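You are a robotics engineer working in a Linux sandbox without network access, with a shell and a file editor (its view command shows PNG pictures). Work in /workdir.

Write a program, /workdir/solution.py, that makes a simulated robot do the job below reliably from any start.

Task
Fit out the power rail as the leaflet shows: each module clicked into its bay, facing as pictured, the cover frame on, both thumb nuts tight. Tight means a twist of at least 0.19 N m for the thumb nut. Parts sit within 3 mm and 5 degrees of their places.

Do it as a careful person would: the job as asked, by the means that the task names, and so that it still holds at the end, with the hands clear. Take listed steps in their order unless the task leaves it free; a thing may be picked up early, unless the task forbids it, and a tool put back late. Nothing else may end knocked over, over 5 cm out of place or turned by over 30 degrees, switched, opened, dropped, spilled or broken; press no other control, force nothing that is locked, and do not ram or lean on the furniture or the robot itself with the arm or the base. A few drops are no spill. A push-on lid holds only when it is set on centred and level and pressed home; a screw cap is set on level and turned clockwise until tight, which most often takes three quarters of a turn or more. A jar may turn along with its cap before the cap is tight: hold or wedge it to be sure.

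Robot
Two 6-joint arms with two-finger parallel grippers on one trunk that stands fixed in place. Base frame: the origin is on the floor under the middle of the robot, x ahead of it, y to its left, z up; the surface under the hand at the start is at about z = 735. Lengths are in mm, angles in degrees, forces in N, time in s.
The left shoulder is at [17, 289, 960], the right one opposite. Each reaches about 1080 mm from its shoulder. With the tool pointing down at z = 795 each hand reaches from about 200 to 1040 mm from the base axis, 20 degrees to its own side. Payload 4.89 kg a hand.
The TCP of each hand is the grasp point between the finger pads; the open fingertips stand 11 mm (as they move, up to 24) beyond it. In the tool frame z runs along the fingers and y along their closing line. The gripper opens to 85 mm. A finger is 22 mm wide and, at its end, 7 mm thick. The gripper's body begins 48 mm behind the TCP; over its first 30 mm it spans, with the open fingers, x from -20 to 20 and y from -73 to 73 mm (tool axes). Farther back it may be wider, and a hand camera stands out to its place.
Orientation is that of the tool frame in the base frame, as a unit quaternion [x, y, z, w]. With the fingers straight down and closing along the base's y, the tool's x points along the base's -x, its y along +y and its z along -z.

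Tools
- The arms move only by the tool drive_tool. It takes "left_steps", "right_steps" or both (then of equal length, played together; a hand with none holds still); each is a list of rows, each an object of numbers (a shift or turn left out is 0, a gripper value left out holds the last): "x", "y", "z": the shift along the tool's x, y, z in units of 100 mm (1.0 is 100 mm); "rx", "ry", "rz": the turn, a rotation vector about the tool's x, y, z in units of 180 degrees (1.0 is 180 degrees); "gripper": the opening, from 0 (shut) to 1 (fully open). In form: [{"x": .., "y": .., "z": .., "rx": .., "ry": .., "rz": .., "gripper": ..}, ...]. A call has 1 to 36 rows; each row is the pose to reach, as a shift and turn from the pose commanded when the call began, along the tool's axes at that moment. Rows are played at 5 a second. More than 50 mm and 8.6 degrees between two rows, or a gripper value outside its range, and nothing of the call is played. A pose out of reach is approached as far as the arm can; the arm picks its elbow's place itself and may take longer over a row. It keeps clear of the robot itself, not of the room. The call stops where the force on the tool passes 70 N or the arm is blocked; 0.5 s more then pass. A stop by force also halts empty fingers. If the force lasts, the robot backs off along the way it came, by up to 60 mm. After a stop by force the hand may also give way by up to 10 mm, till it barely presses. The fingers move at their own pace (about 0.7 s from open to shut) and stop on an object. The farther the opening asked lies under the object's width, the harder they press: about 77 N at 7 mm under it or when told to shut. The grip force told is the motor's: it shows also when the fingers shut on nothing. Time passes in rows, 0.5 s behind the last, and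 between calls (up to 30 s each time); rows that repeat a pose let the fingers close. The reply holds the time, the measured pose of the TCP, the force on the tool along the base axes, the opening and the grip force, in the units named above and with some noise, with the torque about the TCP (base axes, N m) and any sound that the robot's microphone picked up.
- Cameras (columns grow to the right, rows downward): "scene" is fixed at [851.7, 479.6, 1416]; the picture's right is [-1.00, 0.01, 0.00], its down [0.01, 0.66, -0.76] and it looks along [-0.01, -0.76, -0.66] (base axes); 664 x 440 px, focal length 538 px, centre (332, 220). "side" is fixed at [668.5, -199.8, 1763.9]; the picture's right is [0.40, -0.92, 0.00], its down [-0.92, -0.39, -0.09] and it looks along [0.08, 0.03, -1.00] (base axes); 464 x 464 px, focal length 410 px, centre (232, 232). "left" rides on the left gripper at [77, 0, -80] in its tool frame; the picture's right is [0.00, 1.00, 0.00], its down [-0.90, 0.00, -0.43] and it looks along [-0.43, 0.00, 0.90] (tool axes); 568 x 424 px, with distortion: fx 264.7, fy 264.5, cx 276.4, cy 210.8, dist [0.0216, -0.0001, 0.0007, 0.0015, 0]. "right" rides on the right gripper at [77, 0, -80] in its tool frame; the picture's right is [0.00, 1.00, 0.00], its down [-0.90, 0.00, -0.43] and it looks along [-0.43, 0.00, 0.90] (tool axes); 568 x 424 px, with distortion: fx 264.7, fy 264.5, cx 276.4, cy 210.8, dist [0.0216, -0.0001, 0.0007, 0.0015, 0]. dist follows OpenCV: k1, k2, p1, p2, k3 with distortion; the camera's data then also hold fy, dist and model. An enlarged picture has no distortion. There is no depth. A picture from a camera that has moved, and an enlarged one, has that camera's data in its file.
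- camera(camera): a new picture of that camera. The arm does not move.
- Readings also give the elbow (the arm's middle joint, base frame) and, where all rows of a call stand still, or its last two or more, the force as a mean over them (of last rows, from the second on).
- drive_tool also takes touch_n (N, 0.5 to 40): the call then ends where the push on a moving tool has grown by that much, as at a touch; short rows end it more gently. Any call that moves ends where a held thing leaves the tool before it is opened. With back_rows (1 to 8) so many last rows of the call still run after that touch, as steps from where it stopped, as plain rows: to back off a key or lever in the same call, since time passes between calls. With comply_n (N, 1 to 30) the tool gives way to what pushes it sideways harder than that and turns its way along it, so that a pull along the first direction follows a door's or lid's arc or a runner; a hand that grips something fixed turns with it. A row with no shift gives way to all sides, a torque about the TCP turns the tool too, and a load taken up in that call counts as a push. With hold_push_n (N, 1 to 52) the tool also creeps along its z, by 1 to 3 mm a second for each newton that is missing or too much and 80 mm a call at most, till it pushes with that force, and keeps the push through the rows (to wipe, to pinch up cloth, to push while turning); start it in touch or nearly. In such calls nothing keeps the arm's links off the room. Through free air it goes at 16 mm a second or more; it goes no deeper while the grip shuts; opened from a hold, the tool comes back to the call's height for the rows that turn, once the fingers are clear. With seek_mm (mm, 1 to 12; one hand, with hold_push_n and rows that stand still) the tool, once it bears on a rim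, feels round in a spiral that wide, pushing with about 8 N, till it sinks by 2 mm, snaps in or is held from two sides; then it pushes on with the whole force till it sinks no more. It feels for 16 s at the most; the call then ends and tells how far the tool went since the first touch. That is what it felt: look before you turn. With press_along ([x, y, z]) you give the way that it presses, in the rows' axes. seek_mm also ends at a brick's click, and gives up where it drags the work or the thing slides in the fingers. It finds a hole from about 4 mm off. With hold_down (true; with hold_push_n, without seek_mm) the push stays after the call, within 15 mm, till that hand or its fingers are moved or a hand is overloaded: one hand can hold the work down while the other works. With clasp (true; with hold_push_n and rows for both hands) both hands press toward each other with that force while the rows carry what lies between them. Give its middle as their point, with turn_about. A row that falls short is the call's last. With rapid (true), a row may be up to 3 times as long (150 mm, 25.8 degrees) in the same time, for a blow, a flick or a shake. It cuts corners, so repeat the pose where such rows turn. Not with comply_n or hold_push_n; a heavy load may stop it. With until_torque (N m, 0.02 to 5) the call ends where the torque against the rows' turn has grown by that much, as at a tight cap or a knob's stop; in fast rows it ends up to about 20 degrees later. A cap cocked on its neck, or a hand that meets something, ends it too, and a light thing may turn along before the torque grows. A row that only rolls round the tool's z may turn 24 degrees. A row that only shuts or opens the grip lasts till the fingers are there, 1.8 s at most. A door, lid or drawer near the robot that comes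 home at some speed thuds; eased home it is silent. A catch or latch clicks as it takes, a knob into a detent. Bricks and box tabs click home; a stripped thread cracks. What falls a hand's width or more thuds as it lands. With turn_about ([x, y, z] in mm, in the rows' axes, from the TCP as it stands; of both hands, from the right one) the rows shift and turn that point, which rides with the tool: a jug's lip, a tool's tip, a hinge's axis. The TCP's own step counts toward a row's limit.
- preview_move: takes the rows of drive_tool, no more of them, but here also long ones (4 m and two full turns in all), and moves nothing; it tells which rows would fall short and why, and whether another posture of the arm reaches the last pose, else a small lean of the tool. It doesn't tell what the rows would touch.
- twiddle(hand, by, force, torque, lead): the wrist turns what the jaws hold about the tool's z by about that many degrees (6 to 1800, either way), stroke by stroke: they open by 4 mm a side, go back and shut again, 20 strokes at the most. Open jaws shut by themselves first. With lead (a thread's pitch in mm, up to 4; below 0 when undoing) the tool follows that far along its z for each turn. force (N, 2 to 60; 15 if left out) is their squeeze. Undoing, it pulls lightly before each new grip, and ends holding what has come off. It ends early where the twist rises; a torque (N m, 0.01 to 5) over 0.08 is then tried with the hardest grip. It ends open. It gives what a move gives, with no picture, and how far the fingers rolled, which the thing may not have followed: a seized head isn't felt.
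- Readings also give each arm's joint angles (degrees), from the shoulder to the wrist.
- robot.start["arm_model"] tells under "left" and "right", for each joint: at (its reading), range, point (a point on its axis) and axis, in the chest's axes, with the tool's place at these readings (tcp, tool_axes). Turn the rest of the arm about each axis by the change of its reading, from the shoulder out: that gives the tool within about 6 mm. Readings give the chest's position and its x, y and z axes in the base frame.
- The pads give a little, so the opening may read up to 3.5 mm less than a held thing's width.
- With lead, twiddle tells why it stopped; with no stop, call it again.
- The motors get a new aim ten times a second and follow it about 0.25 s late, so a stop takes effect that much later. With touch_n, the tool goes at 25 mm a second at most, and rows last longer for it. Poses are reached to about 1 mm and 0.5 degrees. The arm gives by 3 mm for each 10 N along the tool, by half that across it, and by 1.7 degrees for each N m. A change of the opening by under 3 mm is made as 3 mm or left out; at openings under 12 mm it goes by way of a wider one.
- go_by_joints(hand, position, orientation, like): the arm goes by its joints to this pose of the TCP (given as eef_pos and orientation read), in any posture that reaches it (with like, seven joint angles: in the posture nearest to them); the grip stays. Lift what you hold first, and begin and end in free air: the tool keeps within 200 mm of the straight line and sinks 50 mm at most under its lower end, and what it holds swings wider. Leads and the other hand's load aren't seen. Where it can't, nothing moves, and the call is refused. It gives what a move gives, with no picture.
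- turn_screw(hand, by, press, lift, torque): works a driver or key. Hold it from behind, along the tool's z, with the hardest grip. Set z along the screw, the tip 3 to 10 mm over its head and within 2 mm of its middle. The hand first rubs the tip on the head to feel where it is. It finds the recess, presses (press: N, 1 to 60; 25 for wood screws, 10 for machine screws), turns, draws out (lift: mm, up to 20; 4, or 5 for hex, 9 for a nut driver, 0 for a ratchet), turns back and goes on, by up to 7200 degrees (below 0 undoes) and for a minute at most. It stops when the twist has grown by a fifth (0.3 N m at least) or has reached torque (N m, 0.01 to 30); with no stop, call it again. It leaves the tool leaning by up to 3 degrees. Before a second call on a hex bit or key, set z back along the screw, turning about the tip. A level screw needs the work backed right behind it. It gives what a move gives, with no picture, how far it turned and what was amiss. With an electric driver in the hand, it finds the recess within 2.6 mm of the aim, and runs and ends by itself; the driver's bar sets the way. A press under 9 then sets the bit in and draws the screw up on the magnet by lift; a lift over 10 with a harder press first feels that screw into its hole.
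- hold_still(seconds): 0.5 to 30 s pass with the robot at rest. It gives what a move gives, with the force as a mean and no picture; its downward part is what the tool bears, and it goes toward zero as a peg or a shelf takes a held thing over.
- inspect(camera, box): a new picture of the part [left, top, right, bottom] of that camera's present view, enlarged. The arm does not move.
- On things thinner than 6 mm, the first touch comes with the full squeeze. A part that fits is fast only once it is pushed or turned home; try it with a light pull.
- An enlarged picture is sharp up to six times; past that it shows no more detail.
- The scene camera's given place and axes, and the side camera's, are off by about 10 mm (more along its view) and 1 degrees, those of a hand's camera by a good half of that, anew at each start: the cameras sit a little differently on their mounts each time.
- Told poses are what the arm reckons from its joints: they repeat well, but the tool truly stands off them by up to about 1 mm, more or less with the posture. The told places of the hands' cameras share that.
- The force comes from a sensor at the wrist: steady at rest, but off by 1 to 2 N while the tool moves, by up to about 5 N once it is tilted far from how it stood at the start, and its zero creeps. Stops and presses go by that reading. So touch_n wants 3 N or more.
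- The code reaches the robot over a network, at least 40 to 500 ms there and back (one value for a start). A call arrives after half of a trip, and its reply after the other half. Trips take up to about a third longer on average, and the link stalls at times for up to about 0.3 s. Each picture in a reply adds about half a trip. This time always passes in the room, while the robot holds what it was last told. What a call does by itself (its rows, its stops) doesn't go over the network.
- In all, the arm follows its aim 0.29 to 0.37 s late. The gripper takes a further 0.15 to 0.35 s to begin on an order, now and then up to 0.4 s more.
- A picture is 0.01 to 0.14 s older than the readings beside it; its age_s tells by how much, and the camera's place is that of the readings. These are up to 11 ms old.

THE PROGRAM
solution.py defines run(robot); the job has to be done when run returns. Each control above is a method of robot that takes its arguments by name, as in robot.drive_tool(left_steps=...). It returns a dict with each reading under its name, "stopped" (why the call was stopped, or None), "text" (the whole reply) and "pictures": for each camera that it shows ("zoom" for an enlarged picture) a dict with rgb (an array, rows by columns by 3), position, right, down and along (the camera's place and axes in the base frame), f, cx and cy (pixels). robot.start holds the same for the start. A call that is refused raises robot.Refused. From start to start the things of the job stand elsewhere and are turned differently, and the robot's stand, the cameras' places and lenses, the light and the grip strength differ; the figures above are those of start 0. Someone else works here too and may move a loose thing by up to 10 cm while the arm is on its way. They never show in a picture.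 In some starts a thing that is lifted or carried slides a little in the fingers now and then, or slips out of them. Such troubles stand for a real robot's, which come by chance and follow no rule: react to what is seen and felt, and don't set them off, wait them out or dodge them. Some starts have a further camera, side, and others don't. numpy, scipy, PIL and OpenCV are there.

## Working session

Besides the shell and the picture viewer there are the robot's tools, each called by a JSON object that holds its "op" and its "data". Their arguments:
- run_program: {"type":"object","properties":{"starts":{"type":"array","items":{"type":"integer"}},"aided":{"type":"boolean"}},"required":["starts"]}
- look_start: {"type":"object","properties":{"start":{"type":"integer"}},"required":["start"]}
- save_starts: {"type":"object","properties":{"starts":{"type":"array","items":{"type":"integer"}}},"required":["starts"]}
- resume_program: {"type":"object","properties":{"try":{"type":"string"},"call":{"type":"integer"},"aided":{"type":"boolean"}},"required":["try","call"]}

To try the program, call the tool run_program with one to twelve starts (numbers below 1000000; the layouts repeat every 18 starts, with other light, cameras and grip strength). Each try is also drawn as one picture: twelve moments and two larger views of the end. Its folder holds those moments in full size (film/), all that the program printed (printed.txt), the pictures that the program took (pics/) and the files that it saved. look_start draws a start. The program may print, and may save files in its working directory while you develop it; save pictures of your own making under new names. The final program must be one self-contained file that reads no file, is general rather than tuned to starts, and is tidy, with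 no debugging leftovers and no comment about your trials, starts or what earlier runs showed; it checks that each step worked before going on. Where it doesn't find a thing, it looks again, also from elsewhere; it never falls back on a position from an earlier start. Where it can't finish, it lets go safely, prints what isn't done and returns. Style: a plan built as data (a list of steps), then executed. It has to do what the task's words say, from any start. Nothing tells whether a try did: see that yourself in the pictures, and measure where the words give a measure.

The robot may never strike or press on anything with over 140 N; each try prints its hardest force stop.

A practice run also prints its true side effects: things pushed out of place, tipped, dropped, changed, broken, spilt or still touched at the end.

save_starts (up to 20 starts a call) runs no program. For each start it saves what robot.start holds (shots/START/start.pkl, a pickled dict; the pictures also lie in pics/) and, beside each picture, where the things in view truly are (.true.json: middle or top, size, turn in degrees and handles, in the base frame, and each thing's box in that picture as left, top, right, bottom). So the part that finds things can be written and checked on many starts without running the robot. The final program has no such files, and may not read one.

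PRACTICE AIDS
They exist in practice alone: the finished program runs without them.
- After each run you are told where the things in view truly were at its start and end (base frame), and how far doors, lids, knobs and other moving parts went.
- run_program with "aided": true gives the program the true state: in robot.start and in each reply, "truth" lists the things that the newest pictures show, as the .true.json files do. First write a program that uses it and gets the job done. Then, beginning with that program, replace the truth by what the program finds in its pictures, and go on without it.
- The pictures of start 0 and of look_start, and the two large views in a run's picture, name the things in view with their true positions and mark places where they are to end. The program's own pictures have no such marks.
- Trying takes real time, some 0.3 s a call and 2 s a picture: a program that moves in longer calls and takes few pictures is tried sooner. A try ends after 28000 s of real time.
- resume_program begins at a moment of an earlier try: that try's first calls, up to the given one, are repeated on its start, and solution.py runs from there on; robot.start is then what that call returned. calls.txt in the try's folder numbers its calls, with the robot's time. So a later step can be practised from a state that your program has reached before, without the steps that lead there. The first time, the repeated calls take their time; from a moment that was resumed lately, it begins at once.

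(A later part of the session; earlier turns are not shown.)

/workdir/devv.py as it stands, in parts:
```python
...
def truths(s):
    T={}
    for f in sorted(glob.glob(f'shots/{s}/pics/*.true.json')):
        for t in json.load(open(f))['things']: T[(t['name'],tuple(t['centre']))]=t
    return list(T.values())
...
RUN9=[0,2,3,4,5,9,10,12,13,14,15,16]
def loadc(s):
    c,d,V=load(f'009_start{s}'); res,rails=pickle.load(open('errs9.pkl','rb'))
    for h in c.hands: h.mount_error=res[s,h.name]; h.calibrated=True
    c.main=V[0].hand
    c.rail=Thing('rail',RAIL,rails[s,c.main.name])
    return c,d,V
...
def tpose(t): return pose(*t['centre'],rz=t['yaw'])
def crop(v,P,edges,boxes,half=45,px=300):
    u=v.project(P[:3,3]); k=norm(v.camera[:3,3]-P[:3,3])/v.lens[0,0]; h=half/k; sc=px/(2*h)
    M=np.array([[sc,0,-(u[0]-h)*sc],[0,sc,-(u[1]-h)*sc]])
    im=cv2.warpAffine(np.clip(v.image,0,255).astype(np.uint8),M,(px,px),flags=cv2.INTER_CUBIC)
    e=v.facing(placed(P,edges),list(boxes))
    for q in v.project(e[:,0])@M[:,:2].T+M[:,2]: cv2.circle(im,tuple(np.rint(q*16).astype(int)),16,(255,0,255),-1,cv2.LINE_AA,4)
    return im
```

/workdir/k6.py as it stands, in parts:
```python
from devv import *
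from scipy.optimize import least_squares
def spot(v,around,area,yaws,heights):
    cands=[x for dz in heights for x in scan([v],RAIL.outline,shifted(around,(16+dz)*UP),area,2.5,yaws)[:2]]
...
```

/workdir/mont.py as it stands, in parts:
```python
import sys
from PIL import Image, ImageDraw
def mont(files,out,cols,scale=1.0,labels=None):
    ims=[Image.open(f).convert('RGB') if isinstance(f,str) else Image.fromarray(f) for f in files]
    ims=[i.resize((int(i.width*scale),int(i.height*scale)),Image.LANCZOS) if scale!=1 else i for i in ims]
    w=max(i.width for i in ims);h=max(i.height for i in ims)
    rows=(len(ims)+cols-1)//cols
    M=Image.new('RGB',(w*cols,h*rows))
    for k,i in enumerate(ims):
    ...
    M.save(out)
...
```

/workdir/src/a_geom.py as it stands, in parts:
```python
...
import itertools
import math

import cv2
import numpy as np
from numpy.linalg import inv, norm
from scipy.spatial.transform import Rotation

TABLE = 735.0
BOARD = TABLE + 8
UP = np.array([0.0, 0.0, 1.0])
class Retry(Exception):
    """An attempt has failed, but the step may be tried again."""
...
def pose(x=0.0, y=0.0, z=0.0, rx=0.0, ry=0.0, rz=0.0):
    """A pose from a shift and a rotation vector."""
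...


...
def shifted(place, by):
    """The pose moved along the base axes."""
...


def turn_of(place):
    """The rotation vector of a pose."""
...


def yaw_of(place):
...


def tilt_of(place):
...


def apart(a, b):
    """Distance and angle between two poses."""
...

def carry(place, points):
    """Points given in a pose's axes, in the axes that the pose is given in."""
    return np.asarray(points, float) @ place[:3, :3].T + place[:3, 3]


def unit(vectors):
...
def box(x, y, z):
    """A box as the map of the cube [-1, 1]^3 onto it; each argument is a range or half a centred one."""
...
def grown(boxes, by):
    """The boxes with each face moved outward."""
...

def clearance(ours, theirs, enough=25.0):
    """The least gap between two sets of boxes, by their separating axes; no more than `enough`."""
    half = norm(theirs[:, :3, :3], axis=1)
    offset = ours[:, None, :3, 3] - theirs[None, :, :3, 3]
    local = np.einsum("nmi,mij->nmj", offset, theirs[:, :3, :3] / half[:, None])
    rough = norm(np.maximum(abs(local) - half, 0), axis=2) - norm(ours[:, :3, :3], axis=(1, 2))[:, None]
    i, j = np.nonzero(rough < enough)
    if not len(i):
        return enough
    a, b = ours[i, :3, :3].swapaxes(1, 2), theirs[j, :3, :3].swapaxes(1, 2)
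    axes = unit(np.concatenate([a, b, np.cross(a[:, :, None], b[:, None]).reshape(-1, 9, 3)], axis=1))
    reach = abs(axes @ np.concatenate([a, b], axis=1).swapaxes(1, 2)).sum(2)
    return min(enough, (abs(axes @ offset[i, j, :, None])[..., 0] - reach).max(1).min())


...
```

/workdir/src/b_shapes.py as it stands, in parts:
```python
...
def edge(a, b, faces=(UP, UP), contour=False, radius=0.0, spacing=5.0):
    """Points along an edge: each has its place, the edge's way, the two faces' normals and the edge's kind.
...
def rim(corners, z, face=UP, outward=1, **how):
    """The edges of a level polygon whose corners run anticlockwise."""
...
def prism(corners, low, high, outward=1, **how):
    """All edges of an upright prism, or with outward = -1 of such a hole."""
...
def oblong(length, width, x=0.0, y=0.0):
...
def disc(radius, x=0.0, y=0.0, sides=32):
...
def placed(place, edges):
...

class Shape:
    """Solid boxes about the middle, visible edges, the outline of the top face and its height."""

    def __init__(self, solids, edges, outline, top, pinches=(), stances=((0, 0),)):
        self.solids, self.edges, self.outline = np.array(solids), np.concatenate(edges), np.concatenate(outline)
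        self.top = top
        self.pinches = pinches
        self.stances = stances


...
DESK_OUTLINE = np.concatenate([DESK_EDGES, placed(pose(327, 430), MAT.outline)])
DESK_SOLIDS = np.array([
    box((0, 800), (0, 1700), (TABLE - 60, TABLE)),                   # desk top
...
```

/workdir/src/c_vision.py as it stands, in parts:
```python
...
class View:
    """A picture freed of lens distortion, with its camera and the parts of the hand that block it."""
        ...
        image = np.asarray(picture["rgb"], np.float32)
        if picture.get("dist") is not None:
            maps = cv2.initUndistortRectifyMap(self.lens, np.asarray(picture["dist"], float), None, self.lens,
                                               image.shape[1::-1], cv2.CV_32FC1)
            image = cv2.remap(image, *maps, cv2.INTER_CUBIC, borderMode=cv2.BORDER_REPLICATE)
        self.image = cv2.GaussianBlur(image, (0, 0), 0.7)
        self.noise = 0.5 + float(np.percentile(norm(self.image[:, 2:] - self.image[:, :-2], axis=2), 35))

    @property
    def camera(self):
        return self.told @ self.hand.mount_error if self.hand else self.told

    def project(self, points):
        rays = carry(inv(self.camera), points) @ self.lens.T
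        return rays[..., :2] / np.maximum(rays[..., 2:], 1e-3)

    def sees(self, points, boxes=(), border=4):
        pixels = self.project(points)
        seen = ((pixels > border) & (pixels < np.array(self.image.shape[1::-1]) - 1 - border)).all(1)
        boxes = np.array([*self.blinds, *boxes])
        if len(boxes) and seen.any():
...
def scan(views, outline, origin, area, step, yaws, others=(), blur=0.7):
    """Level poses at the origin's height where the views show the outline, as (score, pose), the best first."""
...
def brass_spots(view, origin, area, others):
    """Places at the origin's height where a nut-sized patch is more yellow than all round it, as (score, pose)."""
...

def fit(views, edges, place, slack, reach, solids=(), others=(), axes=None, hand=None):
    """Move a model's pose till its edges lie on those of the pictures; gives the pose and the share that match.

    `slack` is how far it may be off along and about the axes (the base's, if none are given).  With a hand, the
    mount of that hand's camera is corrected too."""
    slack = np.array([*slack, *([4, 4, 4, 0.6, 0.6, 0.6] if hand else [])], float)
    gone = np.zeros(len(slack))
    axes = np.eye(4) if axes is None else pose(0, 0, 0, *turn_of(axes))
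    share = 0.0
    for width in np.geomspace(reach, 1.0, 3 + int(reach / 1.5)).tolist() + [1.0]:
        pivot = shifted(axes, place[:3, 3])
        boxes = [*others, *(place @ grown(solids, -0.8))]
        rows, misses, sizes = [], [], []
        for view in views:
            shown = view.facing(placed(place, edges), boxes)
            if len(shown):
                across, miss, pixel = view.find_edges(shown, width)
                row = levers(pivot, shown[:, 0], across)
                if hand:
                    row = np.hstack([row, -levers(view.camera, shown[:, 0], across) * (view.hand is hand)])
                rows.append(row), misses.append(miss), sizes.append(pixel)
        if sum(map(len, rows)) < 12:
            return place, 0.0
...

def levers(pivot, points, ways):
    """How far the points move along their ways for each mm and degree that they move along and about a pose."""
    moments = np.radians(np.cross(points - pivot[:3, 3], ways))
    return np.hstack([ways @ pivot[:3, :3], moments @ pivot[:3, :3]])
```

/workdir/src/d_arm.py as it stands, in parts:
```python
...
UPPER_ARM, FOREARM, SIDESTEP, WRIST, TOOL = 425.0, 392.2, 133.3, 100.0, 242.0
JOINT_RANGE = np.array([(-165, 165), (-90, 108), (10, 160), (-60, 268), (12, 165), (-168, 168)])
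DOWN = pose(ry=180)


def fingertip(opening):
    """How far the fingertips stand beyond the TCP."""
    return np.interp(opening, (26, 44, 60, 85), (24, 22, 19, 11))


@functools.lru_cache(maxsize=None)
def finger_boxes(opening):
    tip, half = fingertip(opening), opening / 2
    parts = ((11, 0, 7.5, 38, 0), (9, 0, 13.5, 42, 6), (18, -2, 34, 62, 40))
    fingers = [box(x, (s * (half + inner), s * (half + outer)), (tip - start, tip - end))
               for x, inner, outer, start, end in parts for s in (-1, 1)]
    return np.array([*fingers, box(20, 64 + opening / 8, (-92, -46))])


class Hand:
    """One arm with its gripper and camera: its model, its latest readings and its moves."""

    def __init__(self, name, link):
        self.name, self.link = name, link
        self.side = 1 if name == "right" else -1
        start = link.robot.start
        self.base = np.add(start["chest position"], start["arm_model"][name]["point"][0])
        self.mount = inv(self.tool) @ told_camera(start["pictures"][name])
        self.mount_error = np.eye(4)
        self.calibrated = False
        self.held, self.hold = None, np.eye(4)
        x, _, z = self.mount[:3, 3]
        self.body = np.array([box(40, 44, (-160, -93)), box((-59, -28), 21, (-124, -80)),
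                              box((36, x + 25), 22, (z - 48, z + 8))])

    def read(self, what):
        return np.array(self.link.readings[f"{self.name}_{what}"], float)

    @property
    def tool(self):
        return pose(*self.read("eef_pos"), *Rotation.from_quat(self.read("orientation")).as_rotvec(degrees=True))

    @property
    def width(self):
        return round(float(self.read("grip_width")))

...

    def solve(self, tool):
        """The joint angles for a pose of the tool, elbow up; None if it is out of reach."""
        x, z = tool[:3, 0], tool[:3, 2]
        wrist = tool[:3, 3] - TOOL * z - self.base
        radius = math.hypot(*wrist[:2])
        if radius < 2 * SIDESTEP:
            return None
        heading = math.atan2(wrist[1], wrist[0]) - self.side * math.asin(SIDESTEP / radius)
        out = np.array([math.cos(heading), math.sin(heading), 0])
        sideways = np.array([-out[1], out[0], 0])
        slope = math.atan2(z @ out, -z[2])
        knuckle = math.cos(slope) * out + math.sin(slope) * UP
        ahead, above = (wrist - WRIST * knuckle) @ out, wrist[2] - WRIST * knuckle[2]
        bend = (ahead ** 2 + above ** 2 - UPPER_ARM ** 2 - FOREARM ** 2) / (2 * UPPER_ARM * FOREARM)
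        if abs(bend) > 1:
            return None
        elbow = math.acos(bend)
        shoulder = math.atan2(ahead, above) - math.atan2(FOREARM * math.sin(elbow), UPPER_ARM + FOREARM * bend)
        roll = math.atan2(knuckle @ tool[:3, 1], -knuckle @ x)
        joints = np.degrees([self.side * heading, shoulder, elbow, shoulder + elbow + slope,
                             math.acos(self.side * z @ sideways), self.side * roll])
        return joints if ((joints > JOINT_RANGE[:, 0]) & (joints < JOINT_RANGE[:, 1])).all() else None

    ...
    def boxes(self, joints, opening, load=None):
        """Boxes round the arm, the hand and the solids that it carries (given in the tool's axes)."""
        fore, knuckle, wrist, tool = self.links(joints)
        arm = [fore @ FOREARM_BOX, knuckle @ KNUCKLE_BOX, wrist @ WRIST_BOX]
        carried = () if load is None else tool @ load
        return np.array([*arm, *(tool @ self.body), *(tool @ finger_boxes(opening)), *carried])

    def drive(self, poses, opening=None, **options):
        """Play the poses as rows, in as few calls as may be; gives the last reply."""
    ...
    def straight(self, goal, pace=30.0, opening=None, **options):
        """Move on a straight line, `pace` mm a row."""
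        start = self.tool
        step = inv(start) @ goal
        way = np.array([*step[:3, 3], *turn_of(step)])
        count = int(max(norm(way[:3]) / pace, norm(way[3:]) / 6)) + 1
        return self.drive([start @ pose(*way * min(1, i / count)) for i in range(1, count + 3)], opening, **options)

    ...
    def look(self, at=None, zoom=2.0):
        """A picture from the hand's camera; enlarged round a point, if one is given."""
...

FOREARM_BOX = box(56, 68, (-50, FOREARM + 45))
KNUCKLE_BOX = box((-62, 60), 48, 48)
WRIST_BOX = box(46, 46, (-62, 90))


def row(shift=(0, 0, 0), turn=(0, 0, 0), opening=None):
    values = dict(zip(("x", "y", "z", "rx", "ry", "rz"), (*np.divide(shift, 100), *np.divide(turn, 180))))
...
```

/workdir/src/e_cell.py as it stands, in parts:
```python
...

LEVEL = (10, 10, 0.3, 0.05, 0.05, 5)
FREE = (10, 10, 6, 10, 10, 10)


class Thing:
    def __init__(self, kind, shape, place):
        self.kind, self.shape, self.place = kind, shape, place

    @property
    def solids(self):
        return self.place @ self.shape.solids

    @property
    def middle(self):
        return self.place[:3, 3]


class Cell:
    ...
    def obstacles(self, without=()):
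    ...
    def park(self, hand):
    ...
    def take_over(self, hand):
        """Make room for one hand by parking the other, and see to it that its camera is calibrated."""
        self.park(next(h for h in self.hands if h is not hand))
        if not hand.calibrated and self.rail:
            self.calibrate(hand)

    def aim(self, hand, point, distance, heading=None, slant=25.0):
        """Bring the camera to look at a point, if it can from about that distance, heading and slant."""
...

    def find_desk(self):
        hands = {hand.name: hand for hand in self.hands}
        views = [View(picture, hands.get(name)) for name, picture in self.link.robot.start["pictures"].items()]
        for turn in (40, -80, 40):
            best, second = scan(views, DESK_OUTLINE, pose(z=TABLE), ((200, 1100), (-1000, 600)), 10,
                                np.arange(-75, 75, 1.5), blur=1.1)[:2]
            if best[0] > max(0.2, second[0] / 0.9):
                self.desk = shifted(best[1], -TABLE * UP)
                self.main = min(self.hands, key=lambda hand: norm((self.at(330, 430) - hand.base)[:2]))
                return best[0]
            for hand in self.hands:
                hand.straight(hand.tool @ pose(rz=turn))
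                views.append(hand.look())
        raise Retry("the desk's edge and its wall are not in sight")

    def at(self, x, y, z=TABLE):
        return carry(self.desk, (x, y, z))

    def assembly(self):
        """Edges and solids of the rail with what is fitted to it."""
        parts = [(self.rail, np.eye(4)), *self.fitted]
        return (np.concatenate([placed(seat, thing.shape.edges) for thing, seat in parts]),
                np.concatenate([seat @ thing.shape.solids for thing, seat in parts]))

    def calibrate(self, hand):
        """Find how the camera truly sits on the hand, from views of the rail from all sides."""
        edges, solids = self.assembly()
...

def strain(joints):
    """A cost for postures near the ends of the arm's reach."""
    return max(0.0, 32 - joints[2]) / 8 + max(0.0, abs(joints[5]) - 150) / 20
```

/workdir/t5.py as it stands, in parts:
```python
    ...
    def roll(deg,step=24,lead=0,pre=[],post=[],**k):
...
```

```bash
cd /workdir && python3 - <<'EOF'
p='src/b_shapes.py'; s=open(p).read()
a=s.index('class Shape:')
s=s[:a]+'''def fingertip(opening):
    """How far the fingertips stand beyond the TCP."""
    return np.interp(opening, (26, 44, 60, 85), (24, 22, 19, 11))


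def pinch(places, width, bites):
    """Grasps round the y axes of the places, from all sides.

    A bite tells how far the fingertips go past the place, how far they stand to one side, and what that costs."""
    return [Grasp(place @ pose(ry=turn) @ pose(x=aside, z=deep - fingertip(width)), width, cost)
            for place in places for turn in range(0, 360, 15) for deep, aside, cost in bites]


def either_way(*places):
    return [place @ pose(rz=turn) for place in places for turn in (0, 180)]


Grasp = namedtuple("Grasp", "pose width cost")


class Shape:
    """A thing's model about its middle: solid boxes, visible edges, the outline of its top face and that face's
    height, the ways to grasp it, and the turns that lay it on its other faces."""

    def __init__(self, solids, edges, outline, top, grasps=(), stances=()):
        self.solids = np.reshape(solids, (-1, 4, 4))
        self.edges, self.outline, self.top = np.concatenate(edges), np.concatenate(outline), top
        self.grasps, self.stances = grasps, [np.eye(4), *stances]


BAYS = 48.0 * (np.arange(6) - 2.5)
STUDS = (-160.0, 160.0)
STUD_TOP = 42.0
RED_MARK = [(x, -29, z) for x in (-167, -162, -157) for z in (0, 4, 8)]
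SHALLOW = ((3, 0, 0.5), (3, 5, 1), (3, -5, 1))
MODULE_BITES = ((8, 0, 0), (-3, 0, 0.2), (-7, 0, 1.5))
MODULE_GRASPS = (pinch(either_way(pose(), pose(rz=90)), 44, MODULE_BITES)
                 + pinch(either_way(pose(rx=90)) + either_way(pose(rx=-90)), 38, MODULE_BITES))


def module_shape(*prints):
    body = prism(oblong(40.9, 40.9), -17.45, 17.45, contour=True, radius=1.5, spacing=3)
    return Shape([box(22, 22, 19)], [body, *(rim(corners, 19, outward=0, spacing=3) for corners in prints)],
                 [rim(oblong(43.4, 43.4), 0, spacing=2)], 19, MODULE_GRASPS, [pose(rx=90), pose(ry=90)])


BLOCK = module_shape()
STRIPED = module_shape(oblong(26.6, 3.35, y=-17.8))
OUTLET = module_shape(disc(3.25, y=-8.55, sides=12), *(oblong(2.3, 7.9, x, 5.85) for x in (-6.35, 6.35)))
NUT = Shape([pose(rz=turn) @ box(11.8, 4.9, (-2, 8)) for turn in range(0, 180, 45)] + [box(5.6, 5.6, (-8, -2))],
            [prism(disc(12.8), -2, 8, spacing=3, contour=True), prism(disc(8, sides=20), -8, -2, contour=True),
             rim(disc(3.35, sides=12), 8, outward=0), rim(disc(3.35, sides=12), -8, -UP, outward=0)],
            [rim(disc(12.8), 0)], 8,
            pinch([pose(z=3, rz=turn) for turn in range(0, 360, 30)], 25.5, ((7, 0, 0), *SHALLOW)),
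            [pose(rx=180)] + [pose(rz=turn) @ pose(ry=tilt) for tilt in (50, 90) for turn in range(0, 360, 30)])
FRAME = Shape([box(176, (s * 23.5, s * 29), 7) for s in (-1, 1)] + [box((s * 143.5, s * 176), 29, 7) for s in (-1, 1)],
              [prism(oblong(352, 58), -7, 7, contour=True), prism(oblong(287, 47), -7, 7, -1, contour=True)]
              + [rim(disc(3.75, x, sides=12), z, z / 7 * UP, outward=0) for x in STUDS for z in (-7, 7)],
              [rim(oblong(352, 58), 0), rim(oblong(287, 47), 0)], 7,
              pinch([turn @ pose(x=-75) for turn in either_way(pose())], 58, ((4.5, 0, 0),))
              + pinch(either_way(pose(-159.75, rz=90), pose(159.75, rz=90)), 32.5,
                      ((4, 0, 1), (1, 5, 1.5), (1, -5, 1.5), (-2, 8, 2), (-2, -8, 2))))
RAIL = Shape([box(180, 42, (-16, -8)), box(176, 29, (-8, -4))]
             + [box(176, (s * 22.6, s * 29), (-4, 16)) for s in (-1, 1)]
             + [box((s * 142.6, s * 176), 29, (-4, 16)) for s in (-1, 1)]
             + [box((x + 22.6, x + 25.4), 29, (-4, 16)) for x in BAYS[:-1]]
             + [box((x - 3, x + 3), 3, (16, STUD_TOP)) for x in STUDS],
             [prism(oblong(360, 84), -16, -8, contour=True), rim(oblong(352, 58), 16)]
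             + [rim(oblong(45.1, 45.1, x), 16) for x in BAYS] + [rim(oblong(30, 12, x), -3.5) for x in BAYS],
             [rim(oblong(352, 58), 0, spacing=12)] + [rim(oblong(45.1, 45.1, x), 0) for x in BAYS], 16,
             pinch(either_way(pose(z=4)), 58, ((8, 0, 0), *SHALLOW))
             + pinch(either_way(pose(z=8, rz=90)), 3, ((4, 0, 4),)))
MAT = Shape([box(170, 260, 4)], [prism(oblong(340, 520), -4, 4, contour=True, spacing=10)],
            [rim(oblong(340, 520), 0, spacing=10)], 4)
SHAPES = dict(white=OUTLET, red=STRIPED, blue=STRIPED, yellow=STRIPED, green=STRIPED,
              nut=NUT, frame=FRAME, rail=RAIL, mat=MAT)

# The desk's axes: x runs from its front edge to the leaflet, y from the side wall to the neighbouring kit.
DESK_EDGES = [edge((*a, z), (*b, z), spacing=spacing) for a, b, z, spacing in (
    ((0, 40), (0, 1000), TABLE, 10), ((40, 0), (600, 0), TABLE, 10),
    ((0, 33), (31, 33), TABLE, 3), ((31, 0), (31, 33), TABLE, 3),
    ((157, 715), (490, 715), TABLE + 4, 10), ((157, 715), (157, 1100), TABLE + 4, 10))]
DESK = Shape([], DESK_EDGES, [*DESK_EDGES, placed(pose(327, 430), MAT.outline)], TABLE)
FURNITURE = np.array([
    box((0, 800), (0, 1700), (TABLE - 60, TABLE)),                       # desk top
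    box((0, 800), (-200, 6), (0, 2000)),                                 # side wall
    box((-1200, 37), (-200, 39), (0, 2000)),                             # corner post and partition
    pose(x=495, z=TABLE, ry=36) @ box((0, 150), (190, 1400), (0, 335)),  # leaflets
    box((140, 600), (716, 1700), (TABLE, TABLE + 51)),                   # the kit, rising to the left
    box((140, 600), (800, 1700), (TABLE, TABLE + 67)),
    box((140, 600), (910, 1700), (TABLE, TABLE + 195))])
WORK_AREA = ((0, 500), (0, 720))
CRUISE = TABLE + 78
CLUTTER = box(*WORK_AREA, (TABLE, CRUISE - 8))
'''
open(p,'w').write(s)

p='src/a_geom.py'; s=open(p).read()
s=s.replace("import math\n","import math\nfrom collections import Counter, namedtuple\n").replace("from scipy.spatial","from scipy.optimize import least_squares\nfrom scipy.spatial")
s=s.replace('''def carry(''','''def between(a, b, share):
    """The pose that share of the way from one to another."""
    step = inv(a) @ b
    return a @ pose(*step[:3, 3] * share, *turn_of(step) * share)


def levelled(place):
    """The pose tipped about its origin till the steepest of its axes is plumb."""
    steepest = place[:3, abs(place[2, :3]).argmax()]
    axis = np.cross(steepest * np.sign(steepest[2]), UP)
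    tipped = pose(0, 0, 0, *unit(axis) * np.degrees(np.arcsin(min(1, norm(axis))))) @ place
    tipped[:3, 3] = place[:3, 3]
    return tipped


def carry(''')
s=s.replace('''def clearance(''','''def lowest(boxes):
    return (boxes[:, 2, 3] - abs(boxes[:, 2, :3]).sum(1)).min()


def clearance(''')
open(p,'w').write(s)

p='src/d_arm.py'; s=open(p).read()
s=s.replace('''def fingertip(opening):
    """How far the fingertips stand beyond the TCP."""
    return np.interp(opening, (26, 44, 60, 85), (24, 22, 19, 11))


''','')
s=s.replace('''        step = inv(start) @ goal
        way = np.array([*step[:3, 3], *turn_of(step)])
        count = int(max(norm(way[:3]) / pace, norm(way[3:]) / 6)) + 1
        return self.drive([start @ pose(*way * min(1, i / count)) for i in range(1, count + 3)], opening, **options)''','''        count = int(max(np.divide(apart(start, goal), (pace, 6)))) + 1
        return self.drive([between(start, goal, min(1, i / count)) for i in range(1, count + 3)], opening, **options)''')
s=s.replace('''        x, _, z = self.mount[:3, 3]
        self.body = np.array([box(40, 44, (-160, -93)), box((-59, -28), 21, (-124, -80)),
                              box((36, x + 25), 22, (z - 48, z + 8))])
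''','')
s=s.replace("*(tool @ self.body)","*(tool @ HAND_BOXES)")
s=s.replace('''FOREARM_BOX = box(56, 68, (-50, FOREARM + 45))
KNUCKLE_BOX = box((-62, 60), 48, 48)
WRIST_BOX = box(46, 46, (-62, 90))


''','')
s=s.replace('''DOWN = pose(ry=180)
''','''FOREARM_BOX = box(56, 68, (-50, FOREARM + 45))
KNUCKLE_BOX = box((-62, 60), 48, 48)
WRIST_BOX = box(46, 46, (-62, 90))
HAND_BOXES = np.array([box(40, 44, (-160, -93)), box((-59, -28), 21, (-124, -80)), box((36, 108), 28, (-134, -62))])
DOWN = pose(ry=180)
''')
open(p,'w').write(s)

p='src/c_vision.py'; s=open(p).read()
s=s.replace("def fit(views, edges, place, slack, reach, solids=(), others=(), axes=None, hand=None):","def fit(views, shape, place, slack, reach, others=(), axes=None, hand=None):")
s=s.replace("grown(solids, -0.8)","grown(shape.solids, -0.8)").replace("placed(place, edges), boxes)","placed(place, shape.edges), boxes)")
s=s.replace('''def levers(''','''def best_fit(views, shape, guesses, *how):
    """The best of the fits from several guesses; the first guess is given a little start."""
    fits = [fit(views, shape, guess, *how) for guess in guesses]
    return fits[np.argmax([share + 0.03 * (i == 0) for i, (_, share) in enumerate(fits)])]


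def levers(''')
open(p,'w').write(s)

p='src/e_cell.py'; s=open(p).read()
a=s.index('    def find_desk('); b=s.index('    def at(')
s=s[:a]+s[b:]
a=s.index('    def assembly('); b=s.index('def strain(')
s=s[:a]+'''    def assembly(self):
        """The shape of the rail with what is fitted to it."""
        parts = [(RAIL, np.eye(4)), *((thing.shape, seat) for thing, seat in self.fitted)]
        return Shape(np.concatenate([seat @ shape.solids for shape, seat in parts]),
                     [placed(seat, shape.edges) for shape, seat in parts], [RAIL.outline], RAIL.top)


'''+s[b:]
s=s.replace('''        self.park(next(h for h in self.hands if h is not hand))
        if not hand.calibrated and self.rail:
            self.calibrate(hand)
''','''        self.park(next(h for h in self.hands if h is not hand))
''').replace("Make room for one hand by parking the other, and see to it that its camera is calibrated.","Make room for one hand by parking the other.")
s=s.replace("DESK_SOLIDS","FURNITURE")
s=s.replace('''LEVEL = (10, 10, 0.3, 0.05, 0.05, 5)
FREE = (10, 10, 6, 10, 10, 10)


class Thing:
    def __init__(self, kind, shape, place):
        self.kind, self.shape, self.place = kind, shape, place
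''','''class Thing:
    def __init__(self, kind, place):
        self.kind, self.shape, self.place = kind, SHAPES[kind], place
''')
open(p,'w').write(s)
EOF
cat > src/f_find.py <<'EOF'


# ---------------------------------------------------------------- finding the things

LEVEL = (10, 10, 0.3, 0.05, 0.05, 5)
FREE = (10, 10, 6, 10, 10, 10)
HUES = dict(red=0, yellow=50, green=135, blue=225)
PARTS = ("red", "white", "white", "blue", "yellow", "green", "frame", "nut", "nut")
SURVEY = ((110, 590), (110, 360), (110, 130), (340, 130), (340, 360), (340, 590))


def find_desk(cell):
    hands = {hand.name: hand for hand in cell.hands}
    views = [View(picture, hands.get(name)) for name, picture in cell.link.robot.start["pictures"].items()]
    for turn in (40, -80, 40):
        best, second = scan(views, DESK.outline, pose(z=TABLE), ((200, 1100), (-1000, 600)), 10,
                            np.arange(-75, 75, 1.5), blur=1.1)[:2]
        if best[0] > max(0.2, second[0] / 0.9):
            cell.desk = shifted(best[1], -TABLE * UP)
            cell.main = min(cell.hands, key=lambda hand: norm((cell.at(330, 430) - hand.base)[:2]))
            return
        for hand in cell.hands:
            hand.straight(hand.tool @ pose(rz=turn))
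            views.append(hand.look())
    raise Retry("the desk's edge and its wall are not in sight")


def spot_rail(view, around, area, yaws):
    """Where one picture has the bare rail, however far off its camera's place is."""
    found = [guess for lift in (-24, -12, 0, 12, 24)
             for guess in scan([view], RAIL.outline, shifted(around, (RAIL.top + lift) * UP), area, 2.5, yaws)[:2]]
    guesses = [shifted(top, -RAIL.top * UP) for _, top in sorted(found, key=lambda guess: -guess[0])[:3]]
    place, _ = best_fit([view], RAIL, guesses, (10, 10, 10, 1, 1, 3), 5)
    return fit([view], RAIL, place, (10, 10, 10, 2, 2, 3), 3)


def find_rail(cell):
    for x, y in ((330, 430), (330, 300), (330, 560), (180, 430), (180, 250)):
        cell.aim(cell.main, cell.at(x, y), 340, yaw_of(cell.desk))
        place, share = spot_rail(cell.main.look(), shifted(cell.desk, (BOARD + 16) * UP),
                                 ((x - 170, x + 170), (y - 240, y + 240)), np.arange(0, 180, 2))
        if share > 0.8:
            cell.rail = Thing("rail", pose(*place[:2, 3], BOARD + 16, rz=yaw_of(place)))
            return
    raise Retry("the rail is not in sight")


def calibrate(cell, hand):
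    """Find how the camera truly sits on the hand, from views of the rail from all sides; gives the views."""
    corners = np.column_stack([oblong(300, 80), [10] * 4])
    views, sightings = [], []

    def misses(unknown):
        truly = carry(pose(*unknown[6:8], BOARD + 16, rz=unknown[8]), corners)
        errors = [carry(view.told @ pose(*unknown[:6]), seen) - truly for view, seen in zip(views, sightings)]
        return np.r_[np.ravel(errors), unknown[:6] / (10, 10, 20, 1, 1, 1)]

    place, hand.mount_error = cell.rail.place, np.eye(4)
    for heading, x in ((0, 0), (70, -60), (140, 60), (-70, 60), (-140, -60)):
        cell.aim(hand, carry(place, (x, 0, RAIL.top)), 230, yaw_of(cell.desk) + heading)
        view = hand.look()
        seen, share = spot_rail(view, place, ((-35, 35), (-35, 35)), np.arange(-3, 3.1))
        if share > 0.8:
            views.append(view)
            sightings.append(carry(inv(view.camera) @ seen, corners))
            solved = least_squares(misses, [0] * 6 + [*place[:2, 3], yaw_of(place)]).x
            hand.mount_error, place = pose(*solved[:6]), pose(*solved[6:8], BOARD + 16, rz=solved[8])
    place, share = fit(views, RAIL, place, LEVEL, 2.5, hand=hand)
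    hand.calibrated = len(views) > 3 and share > 0.85
    if not hand.calibrated:
        raise Retry(f"the {hand.name} camera's views of the rail don't agree")
    if hand is cell.main:
        cell.rail.place = place
    return views


def face_rail(cell, views):
    """Turn the rail's pose so that its x runs away from the red mark."""
    def redness(place):
        mark = carry(place, RED_MARK)
        boxes = [*place @ grown(RAIL.solids, -0.8), *cell.obstacles([cell.rail])]
        colours = [np.median(view.colours(mark), axis=0) for view in views if view.sees(mark, boxes).all()
                   and unit(mark[4] - view.camera[:3, 3]) @ place[:3, 1] > 0.2]
        return np.median([(red - green) / (red + green + 10) for red, green, _ in colours] or [0.28])

    plain, marked = sorted(either_way(cell.rail.place), key=redness)
    if redness(marked) - redness(plain) < 0.12:
        raise Retry("the rail's red mark is not in sight")
    cell.rail.place = marked


def lay(views, shape, guess, others):
    """How a thing lies that is about at a place: on which face, and flat or tilted."""
    place, _ = best_fit(views, shape, [guess @ stance for stance in shape.stances], FREE, 6, others)
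    flat = fit(views, shape, levelled(place), (10, 10, 3, 0.05, 0.05, 5), 4, others)
    tilted = best_fit(views, shape, [place, flat[0]], FREE, 3, others)
    return flat if flat[1] > tilted[1] - 0.04 and apart(flat[0], tilted[0])[1] < 7 else tilted


def colour_of(views, place, others):
    points = carry(place, [np.roll((side * half, a, b), axis) for axis, half in enumerate((22, 22, 19))
                           for side in (-1, 1) for a in (-13, 13) for b in (-13, 13)])
    boxes = [*place @ grown(BLOCK.solids, -0.8), *others]
    colours = np.concatenate([view.colours(points)[view.sees(points, boxes)] for view in views])
    hue, saturation, _ = cv2.cvtColor(colours[None].clip(1) / 255, cv2.COLOR_RGB2HSV)[0].T
    if np.percentile(saturation, 60) < 0.42:
        return "white"
    return max(HUES, key=lambda kind: saturation @ (abs((hue - HUES[kind] + 180) % 360 - 180) < 25))


def face_module(views, thing, others):
    """Turn a module's pose so that its print lies as the pictures show it; tells whether they do show it.

    If they don't, the print is taken to be on the face that they show least."""
    white = thing.shape is OUTLET
    mark = [(x, -8.55, 19) for x in (-1, 0, 1)] if white else [(x, -17.8, 19) for x in (-9, 0, 9)]
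    choices = []
    for face in (thing.place, thing.place @ pose(rx=180)):
        turned = [face @ pose(rz=turn) for turn in (0, 90, 180, 270)]
        points = np.concatenate([carry(place, mark) for place in turned])
        facing = [unit(view.camera[:3, 3] - points[0]) @ face[:3, 2] for view in views]
        choices.append((0.1 - 0.01 * max(facing), face))
        for view, squarely in zip(views, facing):
            if squarely > 0.3 and view.sees(points, others).all():
                shades = np.log(10 + view.colours(points).min(1).clip(0)).reshape(4, 3).mean(1) * (-1 if white else 1)
                choices.append(((shades.max() - np.sort(shades)[-2]) / 2, turned[shades.argmax()]))
    contrast, thing.place = max(choices, key=lambda choice: choice[0])
    return contrast > 0.11


def spot(cell, views, shape, heights, yaws, others):
    """The best place for one of the large things, with its top at one of the heights."""
    best = np.eye(4), 0.0
    for height in heights:
        found = scan(views, shape.outline, shifted(cell.desk, height * UP), WORK_AREA, 2.5, yaws, others)
        guesses = [shifted(top, -shape.top * UP) for _, top in found[:5]]
        best = max(best, best_fit(views, shape, guesses, LEVEL, 5, others), key=lambda result: result[1])
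        if best[1] > 0.8:
            break
    return best


def find_parts(cell, views):
    """List the parts that lie loose on the desk; tells whether that is all of them."""
    wanted = Counter(PARTS) - Counter(thing.kind for thing, _ in cell.fitted)
    cell.loose = []

    def consider(kind, shape, guess, need):
        others = cell.obstacles([cell.mat])[len(FURNITURE):]
        if clearance(guess @ shape.solids, others) < -9:
            return
        place, share = lay(views, shape, guess, others)
        if share > need and clearance(place @ shape.solids, cell.obstacles()) > -6:
            thing = Thing(kind or colour_of(views, place, others), place)
            if wanted[thing.kind] > 0:
                wanted[thing.kind] -= 1
                cell.loose.append(thing)

    rail = cell.rail.place @ cell.assembly().solids
    if wanted["frame"]:
        heights = (BOARD + 14, TABLE + 14, BOARD + 30, BOARD + 46, BOARD + 60, BOARD + 72)
        consider("frame", FRAME, spot(cell, views, FRAME, heights, np.arange(0, 180, 1.5), rail)[0], 0.65)
    for height in (BOARD + 34, BOARD + 72):
        if any(wanted[kind] for kind in ("white", *HUES)):
            found = [guess for view in views for guess in scan(
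                [view], BLOCK.outline, shifted(cell.desk, height * UP), WORK_AREA, 2, np.arange(0, 90, 7.5), rail, 0.9)]
            for score, top in sorted(found, key=lambda guess: -guess[0])[:40]:
                if score > 0.3 and any(wanted[kind] for kind in ("white", *HUES)):
                    consider(None, BLOCK, shifted(top, -BLOCK.top * UP), 0.66)
    for height in (BOARD + 5, BOARD + 35, BOARD + 55):
        if wanted["nut"]:
            others = cell.obstacles([cell.mat])[len(FURNITURE):]
            found = [guess for view in views
                     for guess in brass_spots(view, shifted(cell.desk, height * UP), WORK_AREA, others)]
            for score, guess in sorted(found, key=lambda guess: -guess[0])[:8]:
                if score > 0.25 and wanted["nut"]:
                    consider("nut", NUT, guess, 0.55)
    return not +wanted


def survey(cell):
    """Look over the whole desk and find everything anew; looks again from elsewhere while parts are missing."""
    hand, views = cell.main, []
    cell.take_over(hand)
    for distance, heading, slant in ((300, None, 18), (270, yaw_of(cell.desk) - 90, 30)):
        for x, y in SURVEY:
            cell.aim(hand, cell.at(x, y), distance, heading, slant)
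            views.append(hand.look())
        shape = cell.assembly()
        place, share = fit(views, shape, cell.rail.place, LEVEL, 6)
        if share < 0.75:
            yaws = yaw_of(inv(cell.desk) @ place) + np.arange(-45, 45, 1.5)
            place, share = spot(cell, views, shape, (BOARD + 32, TABLE + 32), yaws, ())
        if share < 0.7:
            continue
        cell.rail.place, rail = place, place @ shape.solids
        cell.desk = fit(views, DESK, cell.desk, (20, 20, 0.01, 0.01, 0.01, 2), 20, rail)[0]
        cell.mat = Thing("mat", spot(cell, views, MAT, (BOARD,), np.arange(-12, 12.1), rail)[0])
        if find_parts(cell, views):
            break
    if share < 0.7:
        raise Retry("the rail is not in sight")
    return views


def examine(cell, thing):
    """Look closely at a loose part from two sides or more, and take its pose from that."""
    hand, views = cell.nearest(thing), []
    cell.take_over(hand)
    others = cell.obstacles([thing, cell.mat])[len(FURNITURE):]
    toward = math.degrees(math.atan2(*(thing.middle - hand.base)[1::-1]))
    for count, heading in enumerate((-60, 60, 180, 0)):
        if thing.shape is FRAME:
            cell.aim(hand, carry(thing.place, (110 * (-1) ** count, 0, 0)), 230, toward + heading)
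            views.append(hand.look())
        else:
            cell.aim(hand, thing.middle, 200, toward + heading, 30)
            views.append(hand.look(thing.middle))
        if count:
            module = thing.shape in (STRIPED, OUTLET)
            place, share = lay(views, BLOCK if module else thing.shape, thing.place, others)
            if share < 0.6 or module and colour_of(views, place, others) != thing.kind:
                raise Retry(f"the {thing.kind} part is no longer where it was")
            thing.place = place
            if share > 0.72 and (not module or face_module(views, thing, others)):
                return


def track(cell, view, thing, slack=(10, 10, 0.3, 0.3, 0.3, 5), reach=5):
    """Correct the pose of something on the desk by one picture; gives how far it was off."""
    shape = cell.assembly() if thing is cell.rail else thing.shape
    own = [thing, cell.mat, *(part for part, _ in cell.fitted if thing is cell.rail)]
    others = [*cell.obstacles(own)[len(FURNITURE):], *view.hand.load]
    place, share = fit([view], shape, thing.place, slack, reach, others)
    if share < 0.6:
        raise Retry(f"the {thing.kind} is no longer where it was")
    thing.place = place
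EOF
python3 - <<'EOF'
p='/workdir/src/e_cell.py'; s=open(p).read()
s=s.replace('''    def at(self''','''    def nearest(self, thing):
        """The hand that has the best view of a thing."""
        return min((hand for hand in self.hands if hand.calibrated),
                   key=lambda hand: max(900, norm(thing.middle - hand.base)) - 80 * (hand is self.main))

    def at(self''')
open(p,'w').write(s)
p='/workdir/src/d_arm.py'; s=open(p).read()
s=s.replace('''    def solve(self''','''    @property
    def load(self):
        return self.tool @ self.hold @ self.held.shape.solids if self.held else ()

    def solve(self''')
open(p,'w').write(s)
EOF
./build.sh; sed -i "s/Thing('rail',RAIL,/Thing('rail',/; s/def crop(v,P,edges/def crop(v,P,edges/" devv.py
cat > k13.py <<'EOF'
from devv import *
import sys
for s in RUN9:
    c,d,V0=loadc(s); t0=time.time()
    V=[v for v in V0 if v.tag in('survey',)]
    rail=c.rail.solids
    c.desk = fit(V, DESK, c.desk, (20, 20, 0.01, 0.01, 0.01, 2), 20, rail)[0]
    m,sm=spot(c, V, MAT, (BOARD,), np.arange(-12, 12.1), rail); c.mat=Thing('mat',m)
    ok=find_parts(c,V); t1=time.time()
    face_rail(c,[v for v in V0 if v.tag in('cal','survey')])
    T=truths(s); out=[]
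    for th in c.loose:
        t=min(T,key=lambda t:norm(th.middle-t['centre']))
        o=''
        if th.shape in(STRIPED,OUTLET):
            o=face_module(V,th,c.obstacles([th,c.mat])[7:]); o=f" y{(yaw_of(th.place)-t['yaw']+180)%360-180:.0f}"+('' if o else '?')
        out.append(f"{th.kind[:3]}{'' if th.kind in t['name'] else '!!'} e{norm(th.middle-t['centre']):.1f} t{tilt_of(th.place)-t['tilt']:.0f}{o}")
    print(s,ok,round(t1-t0,1),'rail',round(yaw_of(c.rail.place)),'mat',(inv(c.desk)@m)[:2,3].round(),round(sm,2),' | '.join(out))
EOF
python3 k13.py
```

```text
0 True 8.0 rail -90 mat [327. 426.] 0.73 fra e1.0 t0 | whi e0.6 t0 y0 | yel e0.6 t0 y-0 | whi e0.7 t0 y-0 | blu e1.5 t-1 y0 | red e1.1 t0 y-0 | gre e0.4 t0 y1 | nut e0.8 t0 | nut e0.8 t0
2 True 6.8 rail -90 mat [327. 430.] 0.68 fra e1.4 t0 | whi e2.9 t0 y-1 | whi e0.9 t0 y-0 | red e1.3 t2 y-1 | yel e1.6 t-1 y-0 | blu e1.3 t0 y0 | gre e1.1 t0 y-0 | nut e1.5 t0 | nut e0.9 t0
3 True 7.9 rail -90 mat [327. 432.] 0.77 fra e0.5 t0 | yel e0.1 t0 y0 | whi e0.9 t-1 y1 | whi e0.4 t0 y0 | red e0.5 t0 y-0 | blu e0.7 t-0 y0 | gre e0.4 t0 y0 | nut e1.1 t9 | nut e2.7 t0
4 False 13.5 rail -90 mat [327. 430.] 0.76 fra e0.7 t0 | yel e0.3 t-1 y-0 | whi e0.7 t0 y-1 | blu e1.2 t0 y-0 | whi e0.4 t0 y-0 | red e0.3 t0 y0 | nut e0.4 t0 | nut e2.0 t8
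5 True 7.0 rail 87 mat [327. 430.] 0.72 fra e1.1 t0 | whi e1.3 t4 y-1 | whi e0.2 t0 y0 | yel e0.7 t0 y-1 | blu e0.9 t0 y0 | red e0.7 t-1 y1 | gre e1.0 t0 y-0 | nut e3.6 t9 | nut e0.7 t8
9 False 16.6 rail -87 mat [314. 413.] 0.73 fra e1.1 t0 | whi e0.3 t0 y1 | whi e0.3 t0 y-0 | red e0.5 t0 y0 | yel e0.3 t1 y-1 | blu e0.8 t-2 y-0 | nut e1.4 t7 | nut e31.6 t52
10 True 9.0 rail -90 mat [327. 430.] 0.67 fra e0.4 t0 | gre e0.5 t3 y-1 | yel e3.7 t81 y-90? | whi e2.1 t6 y-0 | whi e1.0 t1 y1 | red e1.1 t-0 y0 | blu e0.7 t0 y0 | nut e1.5 t7 | nut e2.7 t11
12 False 13.6 rail -90 mat [327. 430.] 0.85 fra e0.2 t0 | yel e0.4 t0 y-0 | whi e0.6 t0 y1 | whi!! e0.3 t180 y180? | red e0.5 t-0 y-0 | gre e0.6 t0 y0 | nut e7.8 t8 | nut e2.2 t0
13 True 6.9 rail -92 mat [302. 424.] 0.88 fra e0.5 t0 | yel e3.7 t92 y-90? | red e3.1 t2 y-179 | whi e2.9 t-0 y-0 | whi e0.5 t-0 y-0 | blu e0.7 t-0 y-0 | gre e1.2 t0 y0 | nut e2.1 t51 | nut e4.7 t0
14 True 8.2 rail -90 mat [327. 430.] 0.68 fra e1.0 t0 | yel e1.2 t-1 y-1 | whi e0.7 t0 y-0 | whi e6.0 t2 y1 | gre e1.1 t0 y1 | red e0.8 t1 y1 | blu e0.7 t0 y-0 | nut e0.8 t0 | nut e2.9 t0
15 False 14.7 rail -45 mat [327. 431.] 0.64 fra e1.1 t0 | gre e0.7 t0 y0 | yel e0.8 t-2 y-1 | blu e1.3 t0 y1 | whi e1.1 t0 y1 | whi e1.7 t0 y1 | nut e2.0 t8 | nut e1.6 t0
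16 True 10.4 rail -90 mat [327. 430.] 0.68 fra e0.5 t0 | whi e1.1 t0 y-0 | yel e1.0 t0 y-1 | red e0.6 t180 y1? | whi e0.8 t0 y0 | blu e1.9 t0 y-1 | gre e0.6 t180 y-180? | nut e2.1 t0 | nut e29.8 t54
```

```bash
cd /workdir && cat > k14.py <<'EOF'
from devv import *
S={}
for s in RUN9:
    c,d,V0=loadc(s)
    V=[v for v in V0 if v.tag in('survey',)]
    for t in truths(s):
        if 'module' not in t['name']: continue
        place,sh=fit(V,BLOCK,tpose(t),FREE,5,c.rail.solids)
        points = carry(place, [np.roll((side * half, a, b), axis) for axis, half in enumerate((22, 22, 19)) for side in (-1, 1) for a in (-13, 13) for b in (-13, 13)])
        boxes = [*place @ grown(BLOCK.solids, -0.8), *c.rail.solids]
        col = np.concatenate([view.colours(points)[view.sees(points, boxes)] for view in V])
        h,sa,_=cv2.cvtColor(col[None].clip(1) / 255, cv2.COLOR_RGB2HSV)[0].T
        S.setdefault(t['name'][:5],[]).append((s,len(sa),np.percentile(sa,[30,60,85]).round(2).tolist(),int(np.median((h+30)%360-30)),round(float(sh),2)))
for k,v in S.items():
    v.sort(key=lambda x:x[2][1]*(-1 if k=='white' else 1)); print(k,v[:4],'hue',min(x[3] for x in v),max(x[3] for x in v),'share',sorted((x[4],x[0]) for x in v)[:3])
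EOF
python3 k14.py
```

```text
red s [(16, 32, [0.52, 0.6, 0.72], 7, 0.91), (2, 27, [0.55, 0.63, 0.74], 7, 0.87), (0, 33, [0.56, 0.68, 0.74], 4, 0.99), (9, 46, [0.57, 0.68, 0.76], 7, 0.88)] hue 2 7 share [(0.81, 5), (0.86, 15), (0.87, 2)]
white [(9, 31, [0.14, 0.2, 0.27], 36, 0.8), (0, 26, [0.1, 0.18, 0.21], 44, 0.85), (5, 24, [0.07, 0.18, 0.23], 40, 0.88), (12, 17, [0.16, 0.18, 0.27], 45, 0.83)] hue 32 68 share [(0.72, 5), (0.73, 15), (0.75, 15)]
blue  [(12, 24, [0.32, 0.4, 0.68], 222, 0.96), (4, 32, [0.3, 0.52, 0.76], 219, 0.94), (5, 38, [0.35, 0.53, 0.7], 225, 0.89), (0, 34, [0.28, 0.56, 0.76], 224, 0.94)] hue 219 227 share [(0.89, 5), (0.94, 0), (0.94, 4)]
yello [(10, 16, [0.41, 0.48, 0.57], 48, 0.84), (13, 22, [0.5, 0.66, 0.71], 48, 0.81), (5, 31, [0.62, 0.69, 0.79], 45, 0.88), (2, 32, [0.62, 0.7, 0.84], 49, 0.95)] hue 43 52 share [(0.8, 15), (0.81, 13), (0.84, 10)]
green [(9, 27, [0.37, 0.42, 0.57], 111, 0.8), (0, 24, [0.28, 0.44, 0.59], 118, 0.93), (5, 44, [0.42, 0.46, 0.66], 115, 0.9), (13, 23, [0.34, 0.46, 0.73], 124, 0.87)] hue 111 136 share [(0.8, 9), (0.85, 3), (0.87, 10)]
```

```bash
cd /workdir && cat > k15.py <<'EOF'
from devv import *
ims=[];lab=[]
for s in RUN9:
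    c,d,V0=loadc(s); out=[]
    for t in truths(s):
        if 'nut' not in t['name']: continue
        V=[v for v in V0 if v.tag in('survey','close') and v.sees(np.array([t['centre']]))[0]]
        V=sorted(V,key=lambda v:norm(v.camera[:3,3]-t['centre'])/v.lens[0,0])[:2]
        g=pose(*t['centre'])@pose(1,1,1)
        F=[fit(V,NUT,g@st,FREE,6,c.rail.solids) for st in NUT.stances]
        b=max(F[2:],key=lambda f:f[1])
        fl=fit(V,NUT,g,(10,10,3,.05,.05,5),4,c.rail.solids)
        out.append(f"flat {fl[1]:.2f} e{norm(fl[0][:3,3]-t['centre']):.1f} up {F[0][1]:.2f} t{tilt_of(F[0][0]):.0f} down {F[1][1]:.2f} other {b[1]:.2f} t{tilt_of(b[0]):.0f}")
        if s in(3,4,5,9,13,16):
            P=fl[0] if t['tilt']==0 else b[0]
            for v in V[:2]: ims.append(crop(v,P,NUT.edges,P@grown(NUT.solids,-.8),22,210)); lab.append(f'{s}')
    print(s,' | '.join(out))
mont(ims,'v/m.png',6,1,lab)
EOF
python3 k15.py
```

```text
0 flat 0.80 e2.3 up 0.83 t6 down 0.56 other 0.68 t52 | flat 0.88 e0.5 up 0.67 t13 down 0.65 other 0.64 t41
2 flat 0.68 e3.4 up 0.75 t13 down 0.65 other 0.68 t59 | flat 0.90 e0.9 up 0.94 t6 down 0.63 other 0.68 t49
3 flat 0.96 e2.8 up 0.93 t4 down 0.70 other 0.76 t50 | flat 0.96 e3.4 up 0.94 t4 down 0.72 other 0.79 t58
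4 flat 0.89 e0.5 up 0.92 t4 down 0.63 other 0.69 t61 | flat 0.95 e2.3 up 0.92 t3 down 0.65 other 0.70 t53
5 flat 0.94 e0.2 up 0.91 t5 down 0.57 other 0.73 t53 | flat 0.84 e1.2 up 0.79 t5 down 0.48 other 0.62 t51
9 flat 0.89 e1.4 up 0.90 t5 down 0.51 other 0.67 t59 | flat 0.96 e2.7 up 0.95 t4 down 0.66 other 0.69 t56
10 flat 0.89 e0.9 up 0.84 t5 down 0.60 other 0.70 t45 | flat 0.93 e0.9 up 0.92 t6 down 0.58 other 0.73 t47
12 flat 0.91 e1.1 up 0.93 t2 down 0.63 other 0.70 t59 | flat 0.87 e0.8 up 0.87 t5 down 0.68 other 0.75 t55
13 flat 0.77 e2.3 up 0.81 t2 down 0.48 other 0.67 t54 | flat 0.94 e0.5 up 0.89 t6 down 0.57 other 0.68 t53
14 flat 0.83 e0.8 up 0.77 t8 down 0.52 other 0.69 t49 | flat 0.90 e1.2 up 0.88 t5 down 0.61 other 0.69 t57
15 flat 0.79 e1.7 up 0.86 t6 down 0.59 other 0.64 t56 | flat 0.80 e1.0 up 0.88 t7 down 0.59 other 0.72 t56
16 flat 0.83 e2.8 up 0.83 t6 down 0.68 other 0.74 t43 | flat 0.49 e3.2 up 0.49 t5 down 0.59 other 0.69 t88
```

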